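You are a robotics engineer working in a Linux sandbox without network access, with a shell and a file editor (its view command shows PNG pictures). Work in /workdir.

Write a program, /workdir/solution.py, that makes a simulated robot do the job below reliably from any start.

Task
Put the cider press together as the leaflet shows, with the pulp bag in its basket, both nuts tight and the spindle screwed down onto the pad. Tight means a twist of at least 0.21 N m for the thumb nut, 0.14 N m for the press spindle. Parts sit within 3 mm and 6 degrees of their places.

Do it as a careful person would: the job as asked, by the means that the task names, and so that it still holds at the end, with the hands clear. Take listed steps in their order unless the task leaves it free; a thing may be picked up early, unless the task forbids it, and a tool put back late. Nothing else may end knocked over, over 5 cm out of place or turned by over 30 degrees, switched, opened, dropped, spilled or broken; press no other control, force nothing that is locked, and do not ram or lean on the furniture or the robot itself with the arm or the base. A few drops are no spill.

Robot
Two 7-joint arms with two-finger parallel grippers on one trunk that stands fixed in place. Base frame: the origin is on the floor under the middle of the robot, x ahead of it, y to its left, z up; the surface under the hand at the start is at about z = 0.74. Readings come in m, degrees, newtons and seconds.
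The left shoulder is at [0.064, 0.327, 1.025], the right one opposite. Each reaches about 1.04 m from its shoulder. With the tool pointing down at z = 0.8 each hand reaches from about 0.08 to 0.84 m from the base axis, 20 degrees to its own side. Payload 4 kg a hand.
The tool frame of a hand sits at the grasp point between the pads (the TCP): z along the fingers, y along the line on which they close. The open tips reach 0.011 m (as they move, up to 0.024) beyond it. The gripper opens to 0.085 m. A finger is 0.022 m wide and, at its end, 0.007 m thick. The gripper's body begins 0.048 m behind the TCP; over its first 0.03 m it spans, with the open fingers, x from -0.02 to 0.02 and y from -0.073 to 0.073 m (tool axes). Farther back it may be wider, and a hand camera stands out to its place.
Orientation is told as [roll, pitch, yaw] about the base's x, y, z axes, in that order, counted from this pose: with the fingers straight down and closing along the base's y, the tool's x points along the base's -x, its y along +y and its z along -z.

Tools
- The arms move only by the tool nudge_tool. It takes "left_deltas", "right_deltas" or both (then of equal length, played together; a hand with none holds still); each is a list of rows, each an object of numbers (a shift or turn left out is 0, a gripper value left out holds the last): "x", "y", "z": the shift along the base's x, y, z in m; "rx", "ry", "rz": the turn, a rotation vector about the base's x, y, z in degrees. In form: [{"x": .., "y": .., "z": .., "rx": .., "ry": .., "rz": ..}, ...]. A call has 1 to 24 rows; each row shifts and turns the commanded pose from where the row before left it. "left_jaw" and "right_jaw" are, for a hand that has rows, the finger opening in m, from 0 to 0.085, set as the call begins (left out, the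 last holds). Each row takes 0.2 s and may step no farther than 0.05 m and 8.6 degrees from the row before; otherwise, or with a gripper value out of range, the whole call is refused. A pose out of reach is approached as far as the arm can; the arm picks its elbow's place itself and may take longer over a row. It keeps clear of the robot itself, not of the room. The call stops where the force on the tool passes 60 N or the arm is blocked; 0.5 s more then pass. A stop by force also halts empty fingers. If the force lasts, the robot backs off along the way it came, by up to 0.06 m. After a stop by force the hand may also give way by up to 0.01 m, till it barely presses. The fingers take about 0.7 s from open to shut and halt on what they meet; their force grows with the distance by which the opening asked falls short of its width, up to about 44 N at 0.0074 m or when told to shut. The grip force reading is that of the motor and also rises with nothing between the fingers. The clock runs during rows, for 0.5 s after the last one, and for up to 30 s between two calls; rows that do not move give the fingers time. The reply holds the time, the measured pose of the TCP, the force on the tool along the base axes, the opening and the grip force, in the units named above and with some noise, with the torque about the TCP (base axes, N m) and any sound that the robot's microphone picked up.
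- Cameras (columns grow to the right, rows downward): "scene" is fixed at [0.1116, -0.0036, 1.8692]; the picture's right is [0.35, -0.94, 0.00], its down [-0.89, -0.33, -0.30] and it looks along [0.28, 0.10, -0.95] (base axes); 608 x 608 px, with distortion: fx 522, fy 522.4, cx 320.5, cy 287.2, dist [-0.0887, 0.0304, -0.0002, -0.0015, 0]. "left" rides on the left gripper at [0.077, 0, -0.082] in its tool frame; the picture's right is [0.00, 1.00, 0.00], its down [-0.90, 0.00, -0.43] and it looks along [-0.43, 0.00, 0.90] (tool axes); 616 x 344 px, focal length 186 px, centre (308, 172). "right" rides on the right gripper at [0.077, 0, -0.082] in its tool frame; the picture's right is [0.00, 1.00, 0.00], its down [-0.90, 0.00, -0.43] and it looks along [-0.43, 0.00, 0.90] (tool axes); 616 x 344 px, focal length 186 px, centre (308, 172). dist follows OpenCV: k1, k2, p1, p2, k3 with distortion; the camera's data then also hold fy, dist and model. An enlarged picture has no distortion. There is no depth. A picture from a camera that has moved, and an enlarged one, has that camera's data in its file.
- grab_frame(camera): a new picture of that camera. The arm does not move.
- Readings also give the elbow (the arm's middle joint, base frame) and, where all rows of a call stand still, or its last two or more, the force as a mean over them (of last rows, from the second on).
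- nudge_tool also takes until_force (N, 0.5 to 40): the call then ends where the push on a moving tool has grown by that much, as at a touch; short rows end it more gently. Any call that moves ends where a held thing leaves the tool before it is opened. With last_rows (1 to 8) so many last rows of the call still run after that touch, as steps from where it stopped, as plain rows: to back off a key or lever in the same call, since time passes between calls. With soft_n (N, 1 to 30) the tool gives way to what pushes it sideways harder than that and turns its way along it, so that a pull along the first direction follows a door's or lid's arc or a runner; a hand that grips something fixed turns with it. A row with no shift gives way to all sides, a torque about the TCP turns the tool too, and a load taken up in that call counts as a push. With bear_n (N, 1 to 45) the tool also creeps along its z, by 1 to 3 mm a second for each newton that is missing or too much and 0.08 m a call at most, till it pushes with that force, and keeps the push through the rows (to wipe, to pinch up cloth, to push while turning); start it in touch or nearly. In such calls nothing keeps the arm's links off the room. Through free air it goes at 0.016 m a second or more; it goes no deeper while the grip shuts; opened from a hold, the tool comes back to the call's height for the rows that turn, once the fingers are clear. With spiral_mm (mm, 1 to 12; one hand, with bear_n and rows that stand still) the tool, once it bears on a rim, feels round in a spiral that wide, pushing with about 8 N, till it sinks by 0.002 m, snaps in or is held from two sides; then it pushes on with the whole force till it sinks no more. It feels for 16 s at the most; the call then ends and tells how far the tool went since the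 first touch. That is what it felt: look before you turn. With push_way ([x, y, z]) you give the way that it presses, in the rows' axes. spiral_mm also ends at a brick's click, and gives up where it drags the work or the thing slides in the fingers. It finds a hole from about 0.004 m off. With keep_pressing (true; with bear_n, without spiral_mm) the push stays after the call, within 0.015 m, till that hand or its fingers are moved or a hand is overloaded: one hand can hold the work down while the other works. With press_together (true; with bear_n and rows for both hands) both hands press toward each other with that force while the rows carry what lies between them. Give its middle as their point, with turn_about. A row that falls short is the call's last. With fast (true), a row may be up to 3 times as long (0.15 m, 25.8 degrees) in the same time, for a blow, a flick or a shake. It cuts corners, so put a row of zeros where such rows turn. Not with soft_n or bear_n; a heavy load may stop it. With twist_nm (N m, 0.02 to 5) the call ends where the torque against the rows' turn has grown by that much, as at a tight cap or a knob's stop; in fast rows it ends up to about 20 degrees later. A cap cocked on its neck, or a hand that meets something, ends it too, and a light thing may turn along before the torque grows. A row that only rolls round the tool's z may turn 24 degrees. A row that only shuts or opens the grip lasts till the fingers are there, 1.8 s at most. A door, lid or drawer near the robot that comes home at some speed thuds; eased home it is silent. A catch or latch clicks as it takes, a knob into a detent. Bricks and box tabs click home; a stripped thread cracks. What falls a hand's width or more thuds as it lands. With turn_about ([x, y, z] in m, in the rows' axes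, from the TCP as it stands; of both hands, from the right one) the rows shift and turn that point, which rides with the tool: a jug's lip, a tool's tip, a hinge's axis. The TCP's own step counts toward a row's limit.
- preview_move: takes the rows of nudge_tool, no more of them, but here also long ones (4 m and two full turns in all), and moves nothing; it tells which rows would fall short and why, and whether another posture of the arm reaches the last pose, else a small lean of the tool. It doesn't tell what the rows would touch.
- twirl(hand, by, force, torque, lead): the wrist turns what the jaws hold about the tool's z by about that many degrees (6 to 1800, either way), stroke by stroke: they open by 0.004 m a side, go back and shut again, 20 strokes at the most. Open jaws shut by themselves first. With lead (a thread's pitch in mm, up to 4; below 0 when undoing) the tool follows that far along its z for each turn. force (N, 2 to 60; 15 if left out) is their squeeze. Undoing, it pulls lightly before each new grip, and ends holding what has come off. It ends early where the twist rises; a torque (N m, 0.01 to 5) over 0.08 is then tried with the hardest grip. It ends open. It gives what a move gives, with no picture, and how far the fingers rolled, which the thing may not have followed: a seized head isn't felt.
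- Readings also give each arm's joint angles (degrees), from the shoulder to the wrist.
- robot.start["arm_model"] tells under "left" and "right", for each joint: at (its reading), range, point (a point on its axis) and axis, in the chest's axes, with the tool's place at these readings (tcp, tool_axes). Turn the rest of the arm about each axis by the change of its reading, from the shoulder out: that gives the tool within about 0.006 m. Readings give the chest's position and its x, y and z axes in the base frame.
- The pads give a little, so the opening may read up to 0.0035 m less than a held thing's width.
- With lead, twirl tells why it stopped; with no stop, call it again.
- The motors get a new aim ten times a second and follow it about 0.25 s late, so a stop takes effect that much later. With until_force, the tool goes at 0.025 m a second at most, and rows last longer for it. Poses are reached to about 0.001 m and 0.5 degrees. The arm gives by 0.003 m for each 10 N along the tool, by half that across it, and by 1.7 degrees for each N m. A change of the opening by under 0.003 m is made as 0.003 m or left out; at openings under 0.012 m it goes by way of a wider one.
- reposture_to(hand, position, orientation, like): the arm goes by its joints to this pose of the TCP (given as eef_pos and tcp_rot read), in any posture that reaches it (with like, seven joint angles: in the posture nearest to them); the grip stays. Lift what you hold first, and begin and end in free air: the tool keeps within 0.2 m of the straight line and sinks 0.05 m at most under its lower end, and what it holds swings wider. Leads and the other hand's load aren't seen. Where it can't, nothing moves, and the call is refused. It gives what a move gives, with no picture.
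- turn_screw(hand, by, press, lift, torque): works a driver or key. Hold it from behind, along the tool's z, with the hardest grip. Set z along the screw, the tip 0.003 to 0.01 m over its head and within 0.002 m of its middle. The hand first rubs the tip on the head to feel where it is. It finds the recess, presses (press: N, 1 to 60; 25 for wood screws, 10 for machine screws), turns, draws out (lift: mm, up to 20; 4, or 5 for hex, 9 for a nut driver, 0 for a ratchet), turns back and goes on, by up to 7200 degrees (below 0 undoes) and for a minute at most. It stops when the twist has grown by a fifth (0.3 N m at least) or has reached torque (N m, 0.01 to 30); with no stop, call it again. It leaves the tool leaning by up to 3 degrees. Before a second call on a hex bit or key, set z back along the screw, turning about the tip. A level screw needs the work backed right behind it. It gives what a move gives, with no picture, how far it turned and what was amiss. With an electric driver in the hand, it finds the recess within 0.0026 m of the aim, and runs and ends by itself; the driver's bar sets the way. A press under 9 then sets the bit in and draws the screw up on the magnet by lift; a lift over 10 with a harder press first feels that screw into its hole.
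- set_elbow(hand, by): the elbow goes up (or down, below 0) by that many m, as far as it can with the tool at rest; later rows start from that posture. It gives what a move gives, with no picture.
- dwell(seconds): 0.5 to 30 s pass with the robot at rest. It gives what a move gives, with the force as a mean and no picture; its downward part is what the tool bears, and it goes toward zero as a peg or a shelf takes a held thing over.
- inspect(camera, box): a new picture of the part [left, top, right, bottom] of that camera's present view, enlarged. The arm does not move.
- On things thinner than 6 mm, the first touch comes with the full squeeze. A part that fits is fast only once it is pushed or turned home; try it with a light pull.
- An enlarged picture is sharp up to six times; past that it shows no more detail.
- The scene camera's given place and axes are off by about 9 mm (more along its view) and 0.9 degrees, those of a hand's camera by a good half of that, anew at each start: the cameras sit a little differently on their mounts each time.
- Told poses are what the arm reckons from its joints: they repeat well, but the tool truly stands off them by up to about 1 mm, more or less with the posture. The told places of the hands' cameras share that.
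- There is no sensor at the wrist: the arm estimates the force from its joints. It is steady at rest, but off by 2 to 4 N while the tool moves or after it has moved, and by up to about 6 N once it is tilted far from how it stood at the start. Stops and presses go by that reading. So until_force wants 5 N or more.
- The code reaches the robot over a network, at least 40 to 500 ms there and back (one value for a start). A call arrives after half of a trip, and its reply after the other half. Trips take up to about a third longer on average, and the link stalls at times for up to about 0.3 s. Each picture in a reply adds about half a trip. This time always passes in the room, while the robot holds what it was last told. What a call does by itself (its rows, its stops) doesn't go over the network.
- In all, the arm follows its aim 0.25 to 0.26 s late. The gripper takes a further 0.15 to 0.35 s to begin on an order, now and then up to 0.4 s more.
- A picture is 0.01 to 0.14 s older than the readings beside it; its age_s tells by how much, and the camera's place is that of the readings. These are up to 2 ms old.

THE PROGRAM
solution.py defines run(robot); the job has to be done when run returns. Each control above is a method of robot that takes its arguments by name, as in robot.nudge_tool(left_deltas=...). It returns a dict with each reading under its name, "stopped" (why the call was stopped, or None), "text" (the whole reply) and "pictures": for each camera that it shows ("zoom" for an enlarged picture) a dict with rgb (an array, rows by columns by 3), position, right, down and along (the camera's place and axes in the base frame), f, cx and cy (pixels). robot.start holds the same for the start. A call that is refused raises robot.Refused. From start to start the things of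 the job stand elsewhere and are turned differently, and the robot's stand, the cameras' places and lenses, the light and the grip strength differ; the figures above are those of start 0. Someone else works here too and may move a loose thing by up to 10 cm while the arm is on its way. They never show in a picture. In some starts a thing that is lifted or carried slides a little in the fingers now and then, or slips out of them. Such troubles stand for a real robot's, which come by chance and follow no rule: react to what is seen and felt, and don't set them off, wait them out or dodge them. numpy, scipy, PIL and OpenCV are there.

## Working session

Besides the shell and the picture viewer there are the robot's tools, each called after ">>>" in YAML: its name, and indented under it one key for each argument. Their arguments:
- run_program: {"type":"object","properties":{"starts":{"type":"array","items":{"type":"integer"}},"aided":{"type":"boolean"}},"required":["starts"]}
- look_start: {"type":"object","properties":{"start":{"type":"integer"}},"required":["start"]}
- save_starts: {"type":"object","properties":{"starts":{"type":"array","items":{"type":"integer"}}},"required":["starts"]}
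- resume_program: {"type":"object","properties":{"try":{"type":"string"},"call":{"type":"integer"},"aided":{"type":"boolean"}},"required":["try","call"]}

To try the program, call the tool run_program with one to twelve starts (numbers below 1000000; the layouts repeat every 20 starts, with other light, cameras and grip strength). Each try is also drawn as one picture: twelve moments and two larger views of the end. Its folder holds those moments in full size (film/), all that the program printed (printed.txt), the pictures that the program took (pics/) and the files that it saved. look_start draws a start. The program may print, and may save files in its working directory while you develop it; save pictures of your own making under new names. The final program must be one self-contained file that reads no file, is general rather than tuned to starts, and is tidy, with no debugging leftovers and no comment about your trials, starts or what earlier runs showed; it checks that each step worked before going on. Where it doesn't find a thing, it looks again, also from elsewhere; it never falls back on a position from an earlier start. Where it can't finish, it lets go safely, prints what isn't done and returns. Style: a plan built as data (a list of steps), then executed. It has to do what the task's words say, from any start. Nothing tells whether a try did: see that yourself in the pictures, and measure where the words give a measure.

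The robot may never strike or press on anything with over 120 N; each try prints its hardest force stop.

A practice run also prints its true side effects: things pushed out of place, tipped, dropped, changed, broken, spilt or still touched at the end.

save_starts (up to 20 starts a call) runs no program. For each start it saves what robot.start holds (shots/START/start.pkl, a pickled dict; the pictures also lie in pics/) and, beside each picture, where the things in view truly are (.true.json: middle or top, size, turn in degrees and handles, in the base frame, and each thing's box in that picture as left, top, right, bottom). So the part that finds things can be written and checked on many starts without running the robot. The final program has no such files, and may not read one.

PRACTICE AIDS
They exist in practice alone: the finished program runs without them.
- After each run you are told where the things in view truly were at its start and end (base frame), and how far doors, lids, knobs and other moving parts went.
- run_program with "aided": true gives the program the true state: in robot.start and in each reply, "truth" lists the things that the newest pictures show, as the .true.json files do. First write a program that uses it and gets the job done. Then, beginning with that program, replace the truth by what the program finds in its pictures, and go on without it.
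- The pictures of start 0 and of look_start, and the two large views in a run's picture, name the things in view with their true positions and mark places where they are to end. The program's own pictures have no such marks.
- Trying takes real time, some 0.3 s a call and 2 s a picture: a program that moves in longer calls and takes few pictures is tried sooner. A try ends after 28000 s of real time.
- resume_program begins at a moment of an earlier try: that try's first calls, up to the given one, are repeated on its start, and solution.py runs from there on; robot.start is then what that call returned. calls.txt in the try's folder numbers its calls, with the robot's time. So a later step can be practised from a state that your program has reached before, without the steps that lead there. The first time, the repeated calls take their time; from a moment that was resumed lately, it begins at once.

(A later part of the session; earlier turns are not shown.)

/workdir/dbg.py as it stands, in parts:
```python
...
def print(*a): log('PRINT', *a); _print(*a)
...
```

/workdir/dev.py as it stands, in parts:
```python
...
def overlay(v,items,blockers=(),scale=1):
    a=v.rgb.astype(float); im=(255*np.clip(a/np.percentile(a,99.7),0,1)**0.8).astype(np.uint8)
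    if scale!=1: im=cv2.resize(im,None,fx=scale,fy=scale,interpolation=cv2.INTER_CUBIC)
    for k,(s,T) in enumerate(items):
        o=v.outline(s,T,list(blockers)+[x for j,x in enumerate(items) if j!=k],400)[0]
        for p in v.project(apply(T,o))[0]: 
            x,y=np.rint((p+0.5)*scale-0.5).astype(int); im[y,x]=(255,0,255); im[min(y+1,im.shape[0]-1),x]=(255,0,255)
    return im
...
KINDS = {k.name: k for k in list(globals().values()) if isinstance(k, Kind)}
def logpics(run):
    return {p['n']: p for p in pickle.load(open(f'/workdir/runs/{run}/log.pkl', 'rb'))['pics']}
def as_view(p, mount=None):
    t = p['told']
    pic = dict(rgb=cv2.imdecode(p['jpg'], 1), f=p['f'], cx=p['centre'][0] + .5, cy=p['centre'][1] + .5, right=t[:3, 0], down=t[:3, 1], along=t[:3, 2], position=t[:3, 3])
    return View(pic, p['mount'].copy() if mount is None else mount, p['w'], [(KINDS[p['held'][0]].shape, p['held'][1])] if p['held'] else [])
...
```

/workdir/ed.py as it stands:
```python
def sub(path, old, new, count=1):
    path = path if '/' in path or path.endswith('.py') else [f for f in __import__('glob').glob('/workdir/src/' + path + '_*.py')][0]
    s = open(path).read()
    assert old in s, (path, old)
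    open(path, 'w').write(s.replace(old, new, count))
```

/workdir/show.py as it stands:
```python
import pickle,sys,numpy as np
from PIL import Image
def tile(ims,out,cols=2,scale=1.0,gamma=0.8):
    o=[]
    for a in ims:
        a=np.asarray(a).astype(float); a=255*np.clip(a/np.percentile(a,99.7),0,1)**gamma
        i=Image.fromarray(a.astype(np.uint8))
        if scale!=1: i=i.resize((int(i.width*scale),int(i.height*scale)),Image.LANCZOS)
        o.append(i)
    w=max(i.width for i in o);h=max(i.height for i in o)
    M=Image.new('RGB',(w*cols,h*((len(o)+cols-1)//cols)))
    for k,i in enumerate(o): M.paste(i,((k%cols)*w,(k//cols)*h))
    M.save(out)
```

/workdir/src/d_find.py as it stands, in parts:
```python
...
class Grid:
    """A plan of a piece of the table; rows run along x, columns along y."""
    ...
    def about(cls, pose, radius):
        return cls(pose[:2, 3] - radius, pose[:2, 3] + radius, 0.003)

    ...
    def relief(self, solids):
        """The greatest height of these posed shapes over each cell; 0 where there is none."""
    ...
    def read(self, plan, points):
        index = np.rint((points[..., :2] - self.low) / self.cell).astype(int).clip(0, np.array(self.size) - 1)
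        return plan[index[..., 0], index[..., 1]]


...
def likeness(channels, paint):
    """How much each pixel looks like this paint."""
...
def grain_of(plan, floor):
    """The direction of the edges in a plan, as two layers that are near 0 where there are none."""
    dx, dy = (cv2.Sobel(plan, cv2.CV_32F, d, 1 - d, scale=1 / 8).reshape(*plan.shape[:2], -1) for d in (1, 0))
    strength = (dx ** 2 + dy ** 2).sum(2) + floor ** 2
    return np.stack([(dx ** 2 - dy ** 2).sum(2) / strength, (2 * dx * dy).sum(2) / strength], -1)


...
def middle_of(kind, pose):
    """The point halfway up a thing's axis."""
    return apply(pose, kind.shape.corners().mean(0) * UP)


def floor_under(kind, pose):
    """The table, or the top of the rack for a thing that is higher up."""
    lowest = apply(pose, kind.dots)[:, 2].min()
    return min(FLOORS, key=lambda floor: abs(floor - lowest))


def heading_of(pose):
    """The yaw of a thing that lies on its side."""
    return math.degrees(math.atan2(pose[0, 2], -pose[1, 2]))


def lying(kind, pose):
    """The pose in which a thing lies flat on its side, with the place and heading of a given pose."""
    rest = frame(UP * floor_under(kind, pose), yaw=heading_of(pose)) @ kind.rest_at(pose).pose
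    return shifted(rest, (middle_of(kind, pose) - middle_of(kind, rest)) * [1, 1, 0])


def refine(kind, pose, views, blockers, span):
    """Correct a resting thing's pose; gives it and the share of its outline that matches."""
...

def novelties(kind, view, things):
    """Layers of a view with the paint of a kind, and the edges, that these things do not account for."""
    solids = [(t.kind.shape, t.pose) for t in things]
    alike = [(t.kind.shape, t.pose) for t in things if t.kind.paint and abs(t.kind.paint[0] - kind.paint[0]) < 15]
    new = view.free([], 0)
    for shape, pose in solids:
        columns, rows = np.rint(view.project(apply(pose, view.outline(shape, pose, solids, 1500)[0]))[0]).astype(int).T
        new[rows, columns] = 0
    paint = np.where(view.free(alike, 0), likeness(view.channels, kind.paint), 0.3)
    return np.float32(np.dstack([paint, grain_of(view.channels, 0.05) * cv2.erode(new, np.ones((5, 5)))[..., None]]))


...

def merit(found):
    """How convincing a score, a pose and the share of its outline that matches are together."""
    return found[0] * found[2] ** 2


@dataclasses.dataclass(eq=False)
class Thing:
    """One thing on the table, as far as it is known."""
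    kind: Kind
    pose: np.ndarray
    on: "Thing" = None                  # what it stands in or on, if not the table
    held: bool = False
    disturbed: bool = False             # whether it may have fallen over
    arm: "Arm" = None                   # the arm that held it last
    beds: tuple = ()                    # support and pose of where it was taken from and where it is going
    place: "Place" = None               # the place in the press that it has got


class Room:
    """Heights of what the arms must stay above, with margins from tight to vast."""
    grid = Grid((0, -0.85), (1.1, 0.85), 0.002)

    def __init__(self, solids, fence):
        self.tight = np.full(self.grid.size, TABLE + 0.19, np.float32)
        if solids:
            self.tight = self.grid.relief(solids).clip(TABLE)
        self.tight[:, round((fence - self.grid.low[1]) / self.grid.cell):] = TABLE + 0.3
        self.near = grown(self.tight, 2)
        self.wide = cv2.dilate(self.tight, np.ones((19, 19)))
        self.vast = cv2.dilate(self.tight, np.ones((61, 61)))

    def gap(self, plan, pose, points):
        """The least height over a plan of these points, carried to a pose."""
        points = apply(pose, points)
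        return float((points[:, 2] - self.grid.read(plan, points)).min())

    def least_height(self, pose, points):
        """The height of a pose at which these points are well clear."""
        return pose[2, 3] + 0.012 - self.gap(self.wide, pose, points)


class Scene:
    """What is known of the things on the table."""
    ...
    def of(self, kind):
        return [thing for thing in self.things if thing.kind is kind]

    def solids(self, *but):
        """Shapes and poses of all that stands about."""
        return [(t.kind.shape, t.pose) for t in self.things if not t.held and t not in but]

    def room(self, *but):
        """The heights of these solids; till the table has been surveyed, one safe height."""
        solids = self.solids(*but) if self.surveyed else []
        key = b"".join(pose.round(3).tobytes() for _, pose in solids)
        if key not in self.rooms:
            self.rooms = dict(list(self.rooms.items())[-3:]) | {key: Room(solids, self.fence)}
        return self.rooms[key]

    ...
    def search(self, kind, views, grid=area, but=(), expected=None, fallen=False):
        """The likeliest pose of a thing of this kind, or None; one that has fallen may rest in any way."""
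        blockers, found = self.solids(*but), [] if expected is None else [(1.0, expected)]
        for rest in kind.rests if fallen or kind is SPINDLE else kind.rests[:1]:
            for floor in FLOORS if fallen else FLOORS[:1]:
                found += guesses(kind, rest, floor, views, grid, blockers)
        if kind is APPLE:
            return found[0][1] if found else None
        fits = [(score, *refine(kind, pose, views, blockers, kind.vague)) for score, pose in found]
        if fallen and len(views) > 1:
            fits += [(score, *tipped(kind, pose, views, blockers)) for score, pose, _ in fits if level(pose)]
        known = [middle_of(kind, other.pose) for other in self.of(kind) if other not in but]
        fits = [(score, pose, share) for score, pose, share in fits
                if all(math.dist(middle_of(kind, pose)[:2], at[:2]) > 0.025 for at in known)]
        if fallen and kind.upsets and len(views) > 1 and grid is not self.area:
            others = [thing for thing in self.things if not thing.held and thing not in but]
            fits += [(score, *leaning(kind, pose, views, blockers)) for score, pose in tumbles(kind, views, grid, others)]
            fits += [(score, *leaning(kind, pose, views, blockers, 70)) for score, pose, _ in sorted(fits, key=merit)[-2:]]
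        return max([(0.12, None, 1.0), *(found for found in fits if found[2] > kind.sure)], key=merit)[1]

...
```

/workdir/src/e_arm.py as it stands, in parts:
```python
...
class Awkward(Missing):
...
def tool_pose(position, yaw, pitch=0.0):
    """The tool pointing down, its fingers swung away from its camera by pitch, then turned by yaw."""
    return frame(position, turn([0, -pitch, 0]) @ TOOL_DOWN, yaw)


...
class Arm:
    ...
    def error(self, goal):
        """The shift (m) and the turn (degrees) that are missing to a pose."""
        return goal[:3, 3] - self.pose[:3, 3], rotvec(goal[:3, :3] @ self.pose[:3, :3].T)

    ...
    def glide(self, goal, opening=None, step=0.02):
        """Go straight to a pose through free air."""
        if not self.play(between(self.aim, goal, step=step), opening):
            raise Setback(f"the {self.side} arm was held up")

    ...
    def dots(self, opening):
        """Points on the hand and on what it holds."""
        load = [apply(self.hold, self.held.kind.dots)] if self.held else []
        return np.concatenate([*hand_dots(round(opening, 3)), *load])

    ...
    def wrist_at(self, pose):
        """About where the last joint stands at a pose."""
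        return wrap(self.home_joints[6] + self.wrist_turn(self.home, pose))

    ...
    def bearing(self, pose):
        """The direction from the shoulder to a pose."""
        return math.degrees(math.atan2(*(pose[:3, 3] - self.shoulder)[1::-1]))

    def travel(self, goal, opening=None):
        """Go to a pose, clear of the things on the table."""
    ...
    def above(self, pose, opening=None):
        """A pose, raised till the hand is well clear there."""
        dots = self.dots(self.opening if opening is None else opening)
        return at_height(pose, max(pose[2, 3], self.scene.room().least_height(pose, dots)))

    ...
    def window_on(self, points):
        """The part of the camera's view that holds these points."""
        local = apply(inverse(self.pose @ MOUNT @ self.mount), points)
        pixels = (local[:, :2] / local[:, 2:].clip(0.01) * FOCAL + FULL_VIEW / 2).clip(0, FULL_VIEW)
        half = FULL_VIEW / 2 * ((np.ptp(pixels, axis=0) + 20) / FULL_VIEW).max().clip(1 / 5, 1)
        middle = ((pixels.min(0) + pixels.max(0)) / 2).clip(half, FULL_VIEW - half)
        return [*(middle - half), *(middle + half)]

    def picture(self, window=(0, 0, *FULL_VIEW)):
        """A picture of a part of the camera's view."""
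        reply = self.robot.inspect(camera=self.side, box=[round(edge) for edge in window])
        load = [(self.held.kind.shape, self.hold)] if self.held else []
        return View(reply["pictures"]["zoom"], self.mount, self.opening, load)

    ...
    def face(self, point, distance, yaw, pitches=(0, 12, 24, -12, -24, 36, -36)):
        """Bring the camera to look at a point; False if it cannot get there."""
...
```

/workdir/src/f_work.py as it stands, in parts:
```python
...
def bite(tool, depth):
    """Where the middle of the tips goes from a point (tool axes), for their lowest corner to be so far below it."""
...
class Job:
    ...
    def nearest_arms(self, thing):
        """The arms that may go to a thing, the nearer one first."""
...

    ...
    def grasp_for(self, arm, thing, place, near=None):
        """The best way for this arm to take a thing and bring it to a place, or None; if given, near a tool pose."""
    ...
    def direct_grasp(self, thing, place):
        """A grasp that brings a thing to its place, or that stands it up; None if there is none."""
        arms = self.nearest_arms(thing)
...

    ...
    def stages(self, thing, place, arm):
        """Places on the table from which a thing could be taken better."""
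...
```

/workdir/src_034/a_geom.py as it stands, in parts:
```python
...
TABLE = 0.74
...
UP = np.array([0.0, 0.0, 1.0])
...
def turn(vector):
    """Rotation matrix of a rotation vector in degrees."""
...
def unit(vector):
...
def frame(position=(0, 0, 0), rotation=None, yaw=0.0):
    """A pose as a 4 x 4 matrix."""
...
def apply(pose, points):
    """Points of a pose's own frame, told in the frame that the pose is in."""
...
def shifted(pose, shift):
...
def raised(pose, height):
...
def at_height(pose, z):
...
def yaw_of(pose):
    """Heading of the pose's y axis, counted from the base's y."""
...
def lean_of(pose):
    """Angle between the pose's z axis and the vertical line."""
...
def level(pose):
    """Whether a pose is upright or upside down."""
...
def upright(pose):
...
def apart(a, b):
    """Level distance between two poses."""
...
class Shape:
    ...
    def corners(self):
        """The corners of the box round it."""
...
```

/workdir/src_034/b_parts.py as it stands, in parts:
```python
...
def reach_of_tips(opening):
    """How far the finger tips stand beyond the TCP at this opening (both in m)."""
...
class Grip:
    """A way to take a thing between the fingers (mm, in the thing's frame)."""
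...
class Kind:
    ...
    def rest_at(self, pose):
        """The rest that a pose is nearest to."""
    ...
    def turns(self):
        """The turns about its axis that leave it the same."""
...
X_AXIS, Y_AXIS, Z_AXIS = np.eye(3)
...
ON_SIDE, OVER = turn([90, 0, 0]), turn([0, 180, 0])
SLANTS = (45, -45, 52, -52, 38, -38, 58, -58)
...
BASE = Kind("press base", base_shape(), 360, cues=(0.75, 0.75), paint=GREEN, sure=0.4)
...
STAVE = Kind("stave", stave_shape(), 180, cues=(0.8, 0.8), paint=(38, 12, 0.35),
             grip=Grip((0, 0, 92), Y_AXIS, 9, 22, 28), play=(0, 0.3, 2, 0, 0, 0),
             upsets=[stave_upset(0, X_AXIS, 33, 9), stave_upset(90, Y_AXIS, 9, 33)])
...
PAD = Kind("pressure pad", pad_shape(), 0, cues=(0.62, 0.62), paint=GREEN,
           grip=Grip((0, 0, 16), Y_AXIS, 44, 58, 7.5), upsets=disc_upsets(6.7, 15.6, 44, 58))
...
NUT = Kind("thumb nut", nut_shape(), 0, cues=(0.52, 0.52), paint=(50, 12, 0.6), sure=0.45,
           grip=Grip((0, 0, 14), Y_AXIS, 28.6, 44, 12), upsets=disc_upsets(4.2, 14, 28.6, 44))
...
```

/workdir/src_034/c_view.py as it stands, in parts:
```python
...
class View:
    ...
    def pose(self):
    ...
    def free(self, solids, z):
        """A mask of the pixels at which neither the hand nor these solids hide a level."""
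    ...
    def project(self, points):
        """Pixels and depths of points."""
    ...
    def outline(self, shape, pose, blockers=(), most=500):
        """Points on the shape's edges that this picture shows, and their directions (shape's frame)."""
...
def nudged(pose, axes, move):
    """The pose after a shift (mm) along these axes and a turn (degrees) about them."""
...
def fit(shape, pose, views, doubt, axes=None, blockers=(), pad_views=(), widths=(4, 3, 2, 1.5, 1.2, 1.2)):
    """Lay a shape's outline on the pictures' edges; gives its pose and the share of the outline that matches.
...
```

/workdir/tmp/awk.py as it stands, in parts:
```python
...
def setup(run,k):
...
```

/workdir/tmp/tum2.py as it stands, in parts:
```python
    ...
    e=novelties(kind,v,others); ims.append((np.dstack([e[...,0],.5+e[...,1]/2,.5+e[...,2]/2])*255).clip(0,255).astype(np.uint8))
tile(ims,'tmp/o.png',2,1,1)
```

```bash
cd /workdir && cat > tmp/e4.py <<'E'
from ed import sub
sub('b','''    pitches: tuple = (0, 8, -8, 16, -16, 24, -24, 36, -36)
''','''    pitches: tuple = (0, 8, -8, 16, -16, 24, -24, 36, -36)
    turned: bool = False                # whether the thing is round there
    aside: float = 0                    # how far the middle of the pads is from the point

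    def likes(self):
        """The same grip with the edges or the very ends of the fingers, for where there is little room."""
        pitches = tuple(0.8 * pitch for pitch in self.pitches)
        return [dataclasses.replace(self, pitches=pitches, depth=depth, aside=aside)
                for depth in (self.depth, 0.6 * self.depth) for aside in (0, 7, -7)]
''')
sub('b','''    return [Grip(point, X_AXIS, width, opening, depth, pitches) for pitches in (SLANTS, Grip.pitches)]''',
'''    return [Grip(point, X_AXIS, width, opening, depth, pitches, True) for pitches in (SLANTS, Grip.pitches)]''')
sub('b','''    grips = [Grip((0, 0, 35), X_AXIS, 11.6, 24, 10, SLANTS)]
    grips += [Grip((0, 0, z), X_AXIS, 11.6, 22, 10) for z in (48, 30, 14)]''','''    grips = [Grip((0, 0, 35), X_AXIS, 11.6, 24, 10, SLANTS, turned=True)]
    grips += [Grip((0, 0, z), X_AXIS, 11.6, 22, 10, turned=True) for z in (48, 30, 14)]''')
sub('d','''    arm: "Arm" = None                   # the arm''','''    cramped: bool = False               # whether there was no room for the usual grips
    arm: "Arm" = None                   # the arm''')
sub('f','''def unlikeness(a, b):''','''def gripping(grip, pose, floor, side, pitch):
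    """The tool pose for a grip on a thing, with the tips above the floor; side is 1, or -1 for the hand turned round."""
    point = apply(pose, np.array(grip.point) / 1000)
    x, y, z = side * unit(np.cross(UP, pose[:3, 2]) if grip.turned and not level(pose) else pose[:3, :3] @ grip.across)
    depth = min(grip.depth / 1000, point[2] - floor - 0.0015 - abs(z) * (grip.opening / 2000 + 0.0075))
    tool = tool_pose([0, 0, 0], 0, pitch)
    tool = tool @ frame(bite(tool, depth) + [grip.aside / 1000, 0, -reach_of_tips(grip.width / 1000)])
    return frame(point, turn([math.degrees(math.asin(z)), 0, 0]), math.degrees(math.atan2(-x, y))) @ tool


def unlikeness(a, b):''')
sub('f','''        floor = floor_under(kind, thing.pose)
        for (rank, grip), spin, flip in itertools.product(enumerate(grips), turns, (0, 180)):
            point = apply(thing.pose @ spin, np.array(grip.point) / 1000)
            across = (thing.pose @ spin)[:3, :3] @ grip.across
            depth = min(grip.depth / 1000, point[2] - floor - 0.0015)
            for order, pitch in enumerate(grip.pitches):
                tool = tool_pose(point, math.degrees(math.atan2(-across[0], across[1])) + flip, pitch)
                tool = tool @ frame(bite(tool, depth) - UP * reach_of_tips(grip.width / 1000))
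                failures = sum(unlikeness(tool, other) < 20 for other in self.failed_grasps)
                cost = 60 * ((order + 1) // 2) + 10 * rank + abs(arm.wrist_at(tool) - 20) + 150 * failures
                cost -= 15000 * point[2] * upright(thing.pose)
                if near is not None or failures < 2:
                    options.append((cost if near is None else unlikeness(tool, near), grip, tool, (rank, flip, pitch)))
''','''        grips = grips + [like for grip in grips for like in grip.likes() if thing.cramped]
        floor = floor_under(kind, thing.pose)
        for (rank, grip), spin, side in itertools.product(enumerate(grips), turns, (1, -1)):
            height = apply(thing.pose @ spin, np.array(grip.point) / 1000)[2]
            for order, pitch in enumerate(grip.pitches):
                tool = gripping(grip, thing.pose @ spin, floor, side, pitch)
                failures = sum(unlikeness(tool, other) < 20 for other in self.failed_grasps)
                cost = 60 * ((order + 1) // 2) + 10 * rank + abs(arm.wrist_at(tool) - 20) + 150 * failures
                cost += 300 * abs(tool[2, 1]) - 15000 * height * upright(thing.pose)
                if (near is not None or failures < 2) and abs(tool[2, 1]) < 0.72:
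                    options.append((cost if near is None else unlikeness(tool, near), grip, tool, (rank, side, pitch)))
''')
sub('f','''    def choose(self, thing, place):
        """A direct grasp, or else one that moves the thing to where there is a direct one."""
        arm = self.nearest_arms(thing)[0]
        staged = (self.grasp_for(arm, thing, stage) for stage in self.stages(thing, place, arm))
        grasp = self.direct_grasp(thing, place) or next(filter(None, staged), None)
        if grasp is None:
            raise Awkward(thing)
        return grasp
''','''    def staged_grasp(self, thing, place):
        """A grasp that moves a thing to where there is a direct one; None if there is none."""
        grasps = (self.grasp_for(arm, thing, stage) for arm in self.nearest_arms(thing)
                  for stage in self.stages(thing, place, arm))
        return next(filter(None, grasps), None)

    def choose(self, thing, place):
        """A direct grasp if there is room for a firm one, else a staged one."""
        ways = (self.staged_grasp, self.direct_grasp) if thing.cramped else (self.direct_grasp, self.staged_grasp)
        grasp = next(filter(None, (way(thing, place) for way in ways)), None)
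        if grasp is None:
            thing.cramped = True
            raise Awkward(thing)
        return grasp
''')
sub('f','''        mouth = raised(tool, grip.depth / 1000 + 0.008)
        if apart(arm.aim, tool) > 0.015 or np.linalg.norm(arm.error(tool)[1]) > 6:
            arm.travel(arm.above(mouth, grip.opening / 1000), grip.opening / 1000)
        arm.glide(at_height(tool, arm.aim[2, 3]), grip.opening / 1000)''','''        mouth = shifted(tool, unit(UP - tool[2, 1] * tool[:3, 1]) * (grip.depth / 1000 + 0.008))
        if apart(arm.aim, mouth) > 0.015 or np.linalg.norm(arm.error(mouth)[1]) > 6:
            arm.travel(arm.above(mouth, grip.opening / 1000), grip.opening / 1000)
        arm.glide(at_height(mouth, arm.aim[2, 3]), grip.opening / 1000)''')
sub('f','''thing.held, thing.disturbed, thing.on, thing.arm = True, True, None, arm''','''thing.held, thing.disturbed, thing.cramped, thing.on, thing.arm = True, True, False, None, arm''')
sub('f','''        """Pictures of a thing and what is round it, from two sides."""''','''        """Pictures of a thing and what is round it, from two sides, or three if it may have fallen."""''')
sub('f','''        for yaw in (120, 230, 180, 60, 300):
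            if len(views) < 2 and arm.face(middle, distance, arm.bearing(thing.pose) + arm.sign * yaw):
                views.append(arm.picture(arm.window_on(square)))''','''        for yaw, pitch in ((120, 0), (230, 0), (310, 12), (50, 12), (180, 12)):
            heading = arm.bearing(thing.pose) + arm.sign * yaw
            if len(views) < 2 + thing.disturbed and arm.face(middle, distance, heading, pitch):
                views.append(arm.picture(arm.window_on(square)))''')
sub('e','''    def face(self, point, distance, yaw, pitches=(0, 12, 24, -12, -24, 36, -36)):
        """Bring the camera to look at a point; False if it cannot get there."""
        for pitch in pitches:''','''    def face(self, point, distance, yaw, best_pitch=0):
        """Bring the camera to look at a point; False if it cannot get there."""
        for pitch in dict.fromkeys((best_pitch, 0, 12, 24, -12, -24, 36, -36)):''')
E
./py tmp/e4.py; cat /tmp/bash_jobs.1000/2a3c3146c8ff/stdout
```

```text
034_start101 S2 beam:[ 505 -221  748] r0 0d; L2 beam:[ 504 -221  748] r0 0d
034_start114 S2 hoop:[ 298 -293  750] r0 0d; L2 hoop:[ 298 -293  750] r0 0d
034_start117 S2 hoop:[ 412 -247  750] r0 0d; L2 hoop:[ 413 -247  750] r0 0d; S2 pad:[ 541 -487  748] r0 0d; L2 pad:[ 541 -488  748] r0 0d; S2 beam:[ 620 -321  748] r0 0d; L2 beam:[ 620 -321  748] r0 0d
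034_start118 S2 stave:[438  68 802] r1 74d; S2 stave:[438  68 802] r1 74d
```

```bash
cd /workdir && cat > tmp/awk3.py <<'E'
from tmp.awk import *
import time
# nuts and pads put down close to the press: how many can be taken
res=[]
for run in sys.argv[1:]:
  for k,kind,rr in ((15,NUT,(0.102,0.135)),(13,PAD,(0.11,0.14))):
    job,sc,TG=setup(run,k); base=sc.of(BASE)[0].pose; t=[x for x in sc.of(kind) if x.place is None][0]; rng=np.random.default_rng(1); out=''
    t0=time.time()
    while len(out)<10:
        a=rng.uniform(0,360); t.pose=frame(base[:3,3]+turn([0,0,a])@X_AXIS*rng.uniform(*rr)); room=sc.room(t)
        if room.grid.read(room.tight,apply(t.pose,kind.dots*[.7,.7,1])).max()>TABLE+0.001: continue
        t.cramped=False
        for c in 'oc':
            try: job.choose(t,TG[k]); out+=c; break
            except Awkward: pass
        else: out+='X'; res.append((round(a-yaw_of(base))%360,round(apart(t.pose,base)*1e3)))
    print(run,kind.name,out,res,round(time.time()-t0),flush=True); res=[]
E
./py tmp/awk3.py 034_start120 034_start117; cat /tmp/bash_jobs.1000/2a3c3146c8ff/stdout | tail -n +5
```

```text
034_start120 thumb nut oocoocoXoo [(163, 111)] 40
034_start120 pressure pad oooocoooco [] 15
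034_start117 thumb nut ooooXooooo [(294, 103)] 22
034_start117 pressure pad oooocooooo [] 6
```

```bash
cd /workdir && sleep 120; cat /tmp/bash_jobs.1000/2a3c3146c8ff/stdout | tail -n +5; wc -l tmp/f_new_[01].txt; cat tmp/simall
```

```text
  21 tmp/f_new_0.txt
  22 tmp/f_new_1.txt
  43 total
#!/bin/bash
m=$((($1+$2)/2))
(OMP_NUM_THREADS=1 ./py tmp/sim.py $1 $m > tmp/s1.txt &  OMP_NUM_THREADS=1 ./py tmp/sim.py $m $2 > tmp/s2.txt; wait); cat tmp/s1.txt tmp/s2.txt | grep -c ' ok '; cat tmp/s1.txt tmp/s2.txt | grep -E 'FAIL|: the|: there|\[|Error|[0-9][0-9]s ' | cut -c1-260
```

```bash
cd /workdir && cat /tmp/bash_jobs.1000/2a3c3146c8ff/stdout | tail -n +5 | head -1; ./py - <<'E'
o=dict(l.strip().split(' ',1) for l in open('tmp/fo') if ' ' in l.strip()); n=dict(l.strip().split(' ',1) for l in open('tmp/fn') if ' ' in l.strip())
c=0
for k in o:
    for a,b in zip(o[k].split('; '),n.get(k,'').split('; ')):
        c+=1
        if a!=b: print(k,a,'->',b)
print(c)
E
cat /tmp/bash_jobs.1000/2a3c3146c8ff/stderr
```

```text
27
025_start14 S2 stave:[655  61 756] r2 90d -> S2 stave:[525 180 793] r0 1d
025_start14 L2 stave:[ 813 -274  772] r1 89d -> L2 stave:[ 817 -441  817] r0 14d
028_start45 S2 stave:[452 149 756] r2 90d -> S2 stave:[451 150 769] r2 75d
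028_start51 L2 stave:[456 265 813] r0 0d -> L2 stave:[457 266 792] r0 1d
028_start51 S2 stave:[462 366 784] r2 90d -> S2 stave:[463 391 808] r0 31d
028_start51 L2 stave:[473 373 813] r0 0d -> L2 stave:[468 381 798] r2 52d
028_start51 S2 stave:[ 457 -173  744] r1 90d -> S2 stave:[ 455 -181  774] r1 50d
028_start51 L2 stave:[489 341 792] r0 0d -> L2 stave:[486 338 797] r0 5d
028_start52 S2 stave:[558 412 813] r0 0d -> S2 stave:[556 412 794] r0 3d
028_start52 S2 stave:[555 408 813] r0 0d -> S2 stave:[556 411 795] r0 1d
029_start41 L2 pad:[551 188 748] r0 0d -> L2 pad:[550 188 746] r0 0d
029_start41 S2 spindle:[441 201 782] r0 0d -> S2 spindle:[410 181 773] r1 52d
029_start48 L2 nut:[ 766 -269  747] r0 0d -> L2 nut:[ 766 -269  745] r0 3d
029_start48 L2 nut:[ 574 -105  747] r0 0d -> L2 nut:[ 574 -105  746] r0 3d
029_start50 L2 nut:[ 311 -211  747] r0 0d -> L2 nut:[ 311 -211  745] r0 2d
029_start53 L2 nut:[601 148 747] r0 0d -> L2 nut:[600 148 744] r0 4d
029_start54 S2 plate:[ 414 -232  780] r0 9d -> S2 plate:[ 414 -232  780] r0 10d
029_start54 L2 plate:[ 414 -232  779] r0 10d -> L2 plate:[ 414 -232  779] r0 11d
138

real	16m32.015s
user	28m55.226s
sys	1m12.193s
```

```bash
cd /workdir && cat > tmp/e5.py <<'E'
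from ed import sub
sub('d','''        return max([(0.12, None, 1.0), *(found for found in fits if found[2] > kind.sure)], key=merit)[1]
''','''        fits = sorted((found for found in fits if found[2] > kind.sure and merit(found) > 0.12), key=merit, reverse=True)
        same = [found for found in fits if math.dist(middle_of(kind, found[1]), middle_of(kind, fits[0][1])) < 0.012]
        return max(same, key=lambda found: found[2])[1] if same else None
''')
E
./py tmp/e5.py; export OMP_NUM_THREADS=1; (./py tmp/fall3.py '028_start4[5]' 0 1; ./py tmp/fall3.py '029_start5[034]' 0 1;  ./py tmp/fall3.py '029_start41' 0 1) > tmp/a1 & (./py tmp/fall3.py '029_start48' 0 1; ./py tmp/fall3.py '028_start52' 0 1 ) > tmp/a2; wait; cat tmp/a1 tmp/a2; grep -h -E 'SEEK|LOCATE stave.*tilt [1-9]|INDUCED' runs/028_start45/log.txt runs/028_start52/log.txt runs/029_start41/log.txt | cut -c1-170
```

```text
028_start45 S2 stave:[497 117 744] r1 90d; L2 stave:[497 118 744] r1 90d; S2 stave:[451 150 769] r2 75d; S2 stave:[452 149 756] r2 90d
029_start50 S2 nut:[ 570 -152  747] r0 0d; L2 nut:[ 570 -152  747] r2 0d; S2 nut:[ 310 -211  747] r0 0d; L2 nut:[ 311 -211  745] r0 2d; S2 spindle:[531 158 750] r1 84d; L2 spindle:[530 158 750] r1 84d
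029_start53 S2 nut:[600 147 747] r0 0d; L2 nut:[600 148 744] r0 4d; S2 nut:[ 311 -205  747] r0 0d; L2 nut:[ 312 -205  747] r0 0d
029_start54 S2 plate:[ 414 -232  780] r0 10d; L2 plate:[ 414 -232  779] r0 11d
029_start41 S2 plate:[ 317 -258  755] r0 0d; L2 plate:[ 317 -258  755] r0 0d; S2 pad:[550 188 748] r0 0d; L2 pad:[550 188 746] r0 0d; S2 beam:[ 511 -252  748] r0 0d; L2 beam:[ 511 -252  748] r0 0d; S2 nut:[ 393 -146  747] r0 0d; L2 nut:[ 393 -147  747] r0 0d; S2 spindle:[410 181 773] r1 52d; S2 spindle:[436 202 782] r0 0d
029_start48 S2 plate:[ 453 -273  755] r0 0d; L2 plate:[ 452 -273  755] r0 0d; S2 nut:[624  47 747] r0 0d; L2 nut:[624  47 747] r2 0d; S2 nut:[448 358 747] r0 0d; L2 nut:[448 358 747] r0 0d; S2 nut:[ 770 -275  754] r1 90d; L2 nut:[ 766 -269  745] r0 3d; S2 nut:[ 572 -105  747] r0 0d; L2 nut:[ 574 -105  746] r0 3d; S2 spindle:[698 282 777] r1 84d
028_start52 S2 stave:[556 412 794] r0 3d; S2 stave:[556 411 795] r0 1d
INDUCED stave 5 of 19 [0.424 0.273 0.85 ]
SEEK stave [0.451 0.122 0.744] 84 90 true-est [ 1.1 -0.2 -0.5] yaw -0.6 tilt 90 c [0.498, 0.117, 0.744]
LOCATE stave [ 0.6  0.  -0.   0.  -0.1 -0. ] true-est [ 1.  -0.7 -0.5] yaw -0.5 tilt 90 c [0.498, 0.117, 0.744] 1.3s
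LOCATE stave [ -0.6  -0.   92.2   0.  179.5   0. ] true-est [ 0.6 -0.2 -0.5] yaw 0.3 tilt 90 c [0.3, 0.149, 0.744] 0.8s
LOCATE stave [ 0.2  0.  -0.   0.  -0.1 -0. ] true-est [ 0.7 -0.3 -0.5] yaw 0.3 tilt 90 c [0.3, 0.149, 0.744] 1.0s
INDUCED stave 3 of 10 [0.399 0.164 0.78 ]
SEEK stave [0.453 0.138 0.74 ] 44 0 true-est [ -0.9  10.  -30. ] yaw -89.5 tilt 90 c [0.452, 0.148, 0.756]
SEEK stave [0.425 0.111 0.744] 136 90 true-est [-4.6  3.7 11.5] yaw -0.9 tilt 90 c [0.452, 0.148, 0.756]
SEEK stave [0.454 0.124 0.74 ] 44 0 true-est [ -2.2  23.6 -30. ] yaw -89.5 tilt 90 c [0.452, 0.148, 0.756]
SEEK stave [0.48  0.399 0.767] 102 0 true-est [ -6.8 -29.4 -21. ] yaw -15.6 tilt 0 c [0.473, 0.37, 0.792]
SEEK stave [0.424 0.097 0.744] 150 90 true-est [ 4.8 11.1 11.5] yaw -14.7 tilt 90 c [0.452, 0.148, 0.756]
INDUCED stave 1 of 18 [0.554 0.412 0.803]
SEEK stave [0.558 0.412 0.767] 81 0 true-est [ -2.    0.9 -21. ] yaw 3.7 tilt 0 c [0.556, 0.413, 0.792]
SEEK stave [0.583 0.221 0.767] 82 0 true-est [ -0.5  -9.1 -21. ] yaw 2.9 tilt 0 c [0.582, 0.212, 0.792]
SEEK stave [0.544 0.401 0.767] 82 0 true-est [ 12.4  12.2 -21. ] yaw 3.4 tilt 0 c [0.556, 0.413, 0.792]
SEEK stave [0.584 0.248 0.767] 82 0 true-est [  3.5  29.9 -21. ] yaw 2.9 tilt 0 c [0.588, 0.278, 0.792]
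SEEK stave [0.555 0.343 0.767] 80 0 true-est [ -6.3   5.3 -21. ] yaw 5.2 tilt 0 c [0.549, 0.348, 0.792]
INDUCED pressing plate 1 of 16 [ 0.306 -0.294  0.77 ]
SEEK pressing plate [ 0.317 -0.258  0.74 ] 0 0 true-est [-0.4 -1.  -0.1] yaw 0.0 tilt 0 c [0.317, -0.259, 0.755]
INDUCED pressure pad 1 of 10 [0.582 0.213 0.775]
SEEK pressure pad [0.55  0.188 0.74 ] 0 0 true-est [0.9 0.8 0.2] yaw 0.0 tilt 0 c [0.551, 0.189, 0.748]
SEEK cross beam [ 0.511 -0.252  0.74 ] 84 0 true-est [-0.3 -0.9  0. ] yaw -0.0 tilt 0 c [0.511, -0.253, 0.748]
INDUCED thumb nut 12 of 17 [ 0.478 -0.043  0.888]
SEEK thumb nut [ 0.393 -0.146  0.74 ] 0 0 true-est [ 18.4 359.9 179. ] yaw 0.0 tilt 0 c [0.411, 0.214, 0.926]
INDUCED spindle 4 of 11 [0.516 0.252 0.805]
SEEK spindle [0.441 0.201 0.74 ] 114 0 
SEEK spindle [0.436 0.202 0.74 ] 104 0 
SEEK spindle [0.436 0.202 0.74 ] 106 0 
SEEK spindle [0.445 0.485 0.767] 84 0 
SEEK spindle [0.434 0.221 0.74 ] 102 0 
```

```bash
cd /workdir && cat > tmp/e6.py <<'E'
from ed import sub
sub('d','''        fits = sorted((found for found in fits if found[2] > kind.sure and merit(found) > 0.12), key=merit, reverse=True)
        same = [found for found in fits if math.dist(middle_of(kind, found[1]), middle_of(kind, fits[0][1])) < 0.012]
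        return max(same, key=lambda found: found[2])[1] if same else None
''','''        return max([(0.12, None, 1.0), *(found for found in fits if found[2] > kind.sure)], key=merit)[1]
''')
sub('d','''    return best


def merit''','''    rest = lying(kind, best[0])
    heights = [np.percentile(apply(p, kind.dots)[:, 2], (0, 100)) for p in (best[0], rest)]
    if np.abs(heights[0] - heights[1]).max() < 0.004 and abs(lean_of(best[0]) - lean_of(rest)) < 8:
        return refine(kind, rest, views, blockers, 2)
    return best


def merit''')
sub('d','''    """The pose in which a thing lies flat on its side, with the place and heading of a given pose."""
    rest = frame(UP * floor_under(kind, pose), yaw=heading_of(pose)) @ kind.rest_at(pose).pose
''','''    """The pose in which a thing rests flat on a floor, with the place and heading of a given pose."""
    rest = kind.rest_at(pose).pose
    rest = frame(UP * floor_under(kind, pose), yaw=yaw_of(pose) if level(rest) else heading_of(pose)) @ rest
''')
sub('d','''        best = [(scores[k], frame(places[k], turns[k].as_matrix()) @ frame(-middle)) for k in order[:12]]
''','''        best = [(min(scores[k], 0.8), frame(places[k], turns[k].as_matrix()) @ frame(-middle)) for k in order[:12]]
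''')
E
./py tmp/e6.py; export OMP_NUM_THREADS=1; (./py tmp/fall3.py '028_start4[5]' 0 1; ./py tmp/fall3.py '029_start5[034]' 0 1;  ./py tmp/fall3.py '029_start41' 0 1) > tmp/a1 & (./py tmp/fall3.py '029_start48' 0 1; ./py tmp/fall3.py '028_start52' 0 1; ./py tmp/fall3.py '034_start118' 0 1 ) > tmp/a2; wait; cat tmp/a1 tmp/a2; echo; grep -E '029_start(50|48)' tmp/fo
```

```text
028_start45 S2 stave:[497 117 745] r1 90d; L2 stave:[497 118 744] r1 90d; S2 stave:[451 150 769] r2 75d; S2 stave:[452 149 756] r2 90d
029_start50 S2 nut:[ 570 -152  747] r0 0d; L2 nut:[ 570 -152  747] r2 0d; S2 nut:[ 310 -211  747] r0 0d; L2 nut:[ 311 -211  747] r0 0d; S2 spindle:[531 158 750] r1 84d; L2 spindle:[530 158 750] r1 84d
029_start53 S2 nut:[600 147 747] r0 0d; L2 nut:[601 148 747] r0 0d; S2 nut:[ 311 -205  747] r0 0d; L2 nut:[ 312 -205  747] r0 0d
029_start54 S2 plate:[ 414 -232  780] r0 10d; L2 plate:[ 414 -232  779] r0 11d
029_start41 S2 plate:[ 317 -258  755] r0 0d; L2 plate:[ 317 -258  755] r0 0d; S2 pad:[550 188 748] r0 0d; L2 pad:[551 188 748] r0 0d; S2 beam:[ 511 -252  748] r0 0d; L2 beam:[ 511 -252  748] r0 0d; S2 nut:[ 393 -146  747] r0 0d; L2 nut:[ 393 -147  747] r0 0d; S2 spindle:[410 181 773] r1 52d; S2 spindle:[436 202 782] r0 0d
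029_start48 S2 plate:[ 453 -273  755] r0 0d; L2 plate:[ 452 -273  755] r0 0d; S2 nut:[624  47 747] r0 0d; L2 nut:[624  47 747] r2 0d; S2 nut:[448 358 747] r0 0d; L2 nut:[448 358 747] r0 0d; S2 nut:[ 766 -269  747] r0 0d; L2 nut:[ 766 -269  747] r0 0d; S2 nut:[ 572 -105  747] r0 0d; L2 nut:[ 574 -105  747] r0 0d; S2 spindle:[698 282 777] r1 84d
028_start52 S2 stave:[556 412 794] r0 3d; S2 stave:[556 411 796] r0 1d
034_start118 S2 stave:[438  68 802] r1 74d; S2 stave:[438  68 802] r1 74d

029_start48 S2 plate:[ 453 -273  755] r0 0d; L2 plate:[ 452 -273  755] r0 0d; S2 nut:[624  47 747] r0 0d; L2 nut:[624  47 747] r2 0d; S2 nut:[448 358 747] r0 0d; L2 nut:[448 358 747] r0 0d; S2 nut:[ 766 -269  747] r0 0d; L2 nut:[ 766 -269  747] r0 0d; S2 nut:[ 572 -105  747] r0 0d; L2 nut:[ 574 -105  747] r0 0d; S2 spindle:[698 282 777] r1 84d
029_start50 S2 nut:[ 570 -152  747] r0 0d; L2 nut:[ 570 -152  747] r2 0d; S2 nut:[ 310 -211  747] r0 0d; L2 nut:[ 311 -211  747] r0 0d; S2 spindle:[531 158 750] r1 84d; L2 spindle:[530 158 750] r1 84d
```

```bash
cd /workdir && grep -E ' inspec|^SEEK spindle|INDUCED spindle' runs/029_start41/log.txt | grep -A9 'INDUCED spindle' | cut -c1-40; grep -E ' inspec|^SEEK stave|INDUCED' runs/028_start45/log.txt | grep -A7 'INDUCED stave 3' | cut -c1-40
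```

```text
INDUCED spindle 4 of 11 [0.516 0.252 0.8
#550 inspec l box=[97, 0, 554, 255]
#552 inspec l box=[80, 0, 560, 268]
SEEK spindle [0.441 0.201 0.74 ] 114 0 
#556 inspec l box=[97, 0, 555, 255]
#558 inspec l box=[81, 0, 559, 267]
SEEK spindle [0.436 0.202 0.74 ] 104 0 
#562 inspec l box=[99, 0, 556, 255]
#564 inspec l box=[82, 0, 560, 267]
SEEK spindle [0.436 0.202 0.74 ] 106 0 
INDUCED stave 3 of 10 [0.399 0.164 0.78 
#232 inspec l box=[59, 0, 514, 254]
#234 inspec l box=[96, 0, 547, 252]
SEEK stave [0.453 0.138 0.74 ] 44 0 true
#236 inspec l box=[147, 21, 475, 204]
#238 inspec l box=[114, 0, 517, 225]
#242 inspec l box=[96, 0, 537, 246]
#244 inspec l box=[96, 0, 565, 262]
```

```bash
cd /workdir && cat > tmp/tum3.py <<'E'
from dev import *
ims=[]
for spec in sys.argv[1:]:
    run,name,*ns=spec.split(','); Q=logpics(run); P=[Q[int(n)] for n in ns]; V=[as_view(p) for p in P]; kind=KINDS[name.replace('_',' ')]
    sc=Scene(); sc.things=[Thing(KINDS[t[0]],t[1]) for t in P[-1]['things']]
    nxt=Q[min(n for n in Q if n>int(ns[-1]))]['things']
    me=sc.things[max((abs(t.pose-p[1]).max(),i) for i,(t,p) in enumerate(zip(sc.things,nxt)) if t.kind is kind)[1]]
    q=sc.search(kind,V,Grid.about(me.pose,0.3),[me],None,True)
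    print(None if q is None else (middle_of(kind,q),lean_of(q)))
    for v in V[:2]:
        im=overlay(v,[(kind.shape,q if q is not None else me.pose)],sc.solids(me),2); c=np.clip(2*v.project(middle_of(kind,q if q is not None else me.pose))[0],(154,120),(1232-154,688-120)).astype(int)
        ims.append(im[c[1]-120:c[1]+120,c[0]-154:c[0]+154])
tile(ims,'tmp/o.png',4,1,1)
E
./py tmp/tum3.py 029_start41,spindle,550,552 029_start41,spindle,556,558 028_start45,stave,232,234 028_start45,stave,236,238
```

```text
(array([0.4097, 0.1806, 0.773 ]), 52.398743640924195)
(array([0.4363, 0.2016, 0.7825]), 1.4787793334710982e-06)
(array([0.4514, 0.1499, 0.7691]), 75.33981297215223)
(array([0.4519, 0.1488, 0.7565]), 89.99999999999999)
```

View /workdir/tmp/o.png

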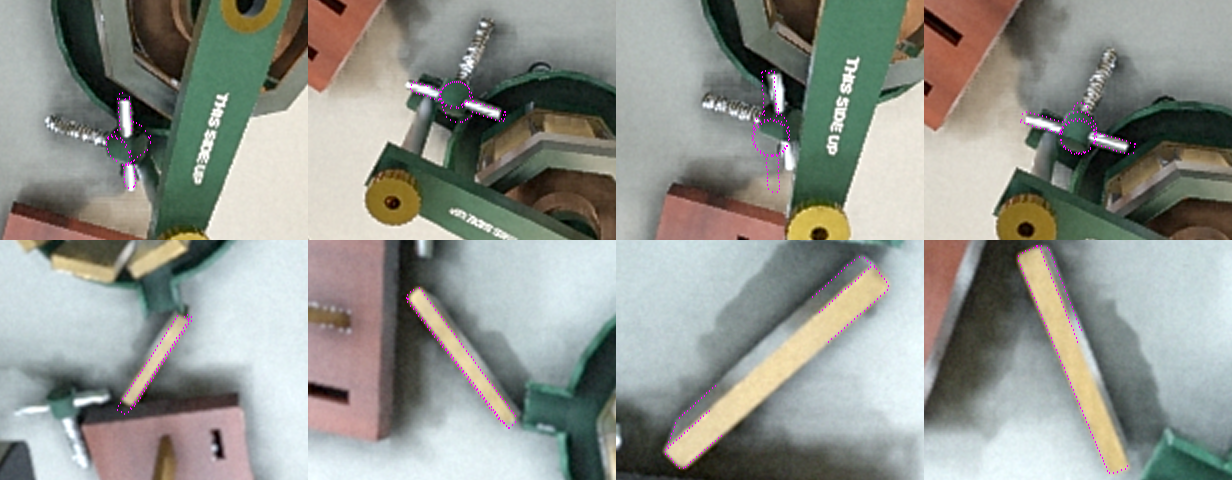

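```bash
cd /workdir && ./py - <<'E'
import re
s=open('src/d_find.py').read()
a=s.index('def novelties'); b=s.index('@dataclasses.dataclass(eq=False)\nclass Thing')
s=s[:a]+'''def merit(found):
    """How convincing a score, a pose and the share of its outline that matches are together."""
    return found[0] * found[2] ** 2


class Tumble:
    """The search for a fallen thing that may lean on others, at any height and turn."""

    def __init__(self, kind, views, grid, others):
        self.kind, self.views, self.grid, self.chance = kind, views, grid, np.random.default_rng(0)
        self.solids = [(t.kind.shape, t.pose) for t in others]
        self.alike = [(t.kind.shape, t.pose) for t in others if t.kind.paint and abs(t.kind.paint[0] - kind.paint[0]) < 15]
        self.relief = cv2.erode(grid.relief(self.solids), np.ones((3, 3))).clip(TABLE)

    def heights(self, points):
        """How high points are over what lies beneath them."""
        return points[..., 2] - self.grid.read(self.relief, points)

    def clear(self, pose):
        """The share of the thing that a pose does not sink into others."""
        return np.mean(self.heights(apply(pose, self.kind.dots)) > -0.003)

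    def novelties(self, view):
        """Layers of a view with the paint and the edges that the other things do not account for."""
        new = view.free([], 0)
        for shape, pose in self.solids:
            pixels = view.project(apply(pose, view.outline(shape, pose, self.solids, 1500)[0]))[0]
            new[tuple(np.rint(pixels).astype(int).T[::-1])] = 0
        paint = np.where(view.free(self.alike, 0), likeness(view.channels, self.kind.paint), 0.3)
        return np.float32(np.dstack([paint, grain_of(view.channels, 0.05) * cv2.erode(new, np.ones((5, 5)))[..., None]]))

    def guesses(self):
        """A few poses with scores: many are drawn by chance, then ever nearer the best, on ever sharper pictures."""
        shape, chance = self.kind.shape, self.chance
        middle, along = shape.corners().mean(0), np.diff(shape.ends, axis=1)[:, 0]
        lengths = np.linalg.norm(along, axis=1)
        picks = chance.choice(len(along), 40, p=lengths / lengths.sum())
        marks = shape.ends[picks, 0] + along[picks] * chance.random((40, 1))
        spots = chance.choice((self.kind.painted or shape).dots(0.006), 24)
        points = np.concatenate([marks, marks + 0.003 * unit(along[picks]), spots]) - middle
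        centre, maps = self.grid.points(TABLE + 0.07).mean((0, 1)), [self.novelties(view) for view in self.views]
        places = centre + chance.uniform(-1, 1, (32000, 3)) * [0.15, 0.15, 0.07]
        turns = Rotation.from_quat(chance.normal(size=(len(places), 4)))
        for blur in (0.012, 0.009, 0.006, 0.004, 0.003, 0.002, 0.0015):
            world = points @ turns.as_matrix().transpose(0, 2, 1) + places[:, None]
            heights = self.heights(world)
            scores = -2 * (heights < -blur).mean(1) - 10 * (heights.min(1) - 0.01).clip(0)
            for view, layers in zip(self.views, maps):
                pixels = np.float32(view.project(world)[0])
                layers = cv2.GaussianBlur(layers, (0, 0), blur * view.f / math.dist(centre, view.pose[:3, 3]))
                seen = cv2.remap(layers, pixels, None, cv2.INTER_LINEAR)
                x, y = np.moveaxis(unit(pixels[:, 40:80] - pixels[:, :40]), -1, 0)
                edges = (y * y - x * x) * seen[:, :40, 1] - 2 * x * y * seen[:, :40, 2]
                scores += (0.6 * seen[:, 80:, 0].mean(1) + 1.5 * edges.mean(1)) / len(maps)
            order = np.argsort(-scores)
            cells = np.floor(np.c_[places / 0.03, 1.5 * turns.apply(UP)])[order]
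            order = order[np.sort(np.unique(cells, axis=0, return_index=True)[1])][:round(blur * 17000)]
            best = [(scores[k], frame(places[k], turns[k].as_matrix()) @ frame(-middle)) for k in order[:12]]
            parents = np.repeat(order, 150)
            places = places[parents] + chance.normal(0, 0.7 * blur, (len(parents), 3))
            turns = Rotation.from_rotvec(chance.normal(0, 20 * blur, (len(parents), 3))) * turns[parents]
        return [(min(score, 0.8), pose @ frame(2 * middle, OVER) if self.kind is STAVE and pose[2, 2] < 0 else pose)
                for score, pose in best]

    def polish(self, pose, tries):
        """The best of so many fits from about a pose, and its share, which is marked down unless it lies flat."""
        kind, start, best = self.kind, pose, 0.0
        for _ in range(tries):
            found, share = fit(kind.shape, start, self.views, (3, 3, 3, 5, 5, 5), frame(middle_of(kind, start)),
                               self.solids, widths=(6, 4, 3, 3, 2, 2, 1.5, 1.2, 1.2))
            if share * self.clear(found) > best:
                pose, best = found, share * self.clear(found)
            pivot = frame(apply(pose, self.chance.choice(kind.dots)))
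            start = nudged(pose, pivot, self.chance.normal(0, (1, 1, 4, 10, 10, 5)))
        rest = lying(kind, pose)
        leaning, resting = (np.percentile(apply(either, kind.dots)[:, 2], (0, 100)) for either in (pose, rest))
        if np.abs(leaning - resting).max() < 0.004 and abs(lean_of(pose) - lean_of(rest)) < 8:
            return refine(kind, rest, self.views, self.solids, 2)
        return pose, best / 1.12

    def fits(self, resting):
        """Scores, poses and shares for a leaning thing, together with those found for a resting one."""
        fits = resting + [(score, *self.polish(pose, 3)) for score, pose in self.guesses()]
        fits = sorted(((score * self.clear(pose) ** 2, pose, share) for score, pose, share in fits), key=merit)
        return fits + [(score, *self.polish(pose, 70)) for score, pose, _ in fits[-2:]]


'''+s[b:]
a=s.index("            others = [thing for thing in self.things if not thing.held"); b=s.index("        return max([(0.12, None, 1.0)")
s=s[:a]+"            fits = Tumble(kind, views, grid, [t for t in self.things if not t.held and t not in but]).fits(fits)\n"+s[b:]
open('src/d_find.py','w').write(s)
E
time ./py tmp/tum3.py 029_start41,spindle,550,552 029_start41,spindle,556,558 028_start45,stave,232,234 034_start116,spindle,610,612 034_start116,spindle,620,622 034_start118,stave,240,242
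```

```text
(array([0.4405, 0.2008, 0.7825]), 8.537736462515939e-07)
(array([0.6864, 0.0031, 0.8077]), 46.76894874598736)
(array([0.4514, 0.1502, 0.7679]), 74.37465053526533)
(array([0.5613, 0.2556, 0.7662]), 53.289867866584956)
(array([0.5658, 0.2581, 0.777 ]), 84.10804094284936)
(array([0.4385, 0.0684, 0.8017]), 73.8694913870181)
real	1m6.567s
user	1m30.918s
sys	0m2.929s
```

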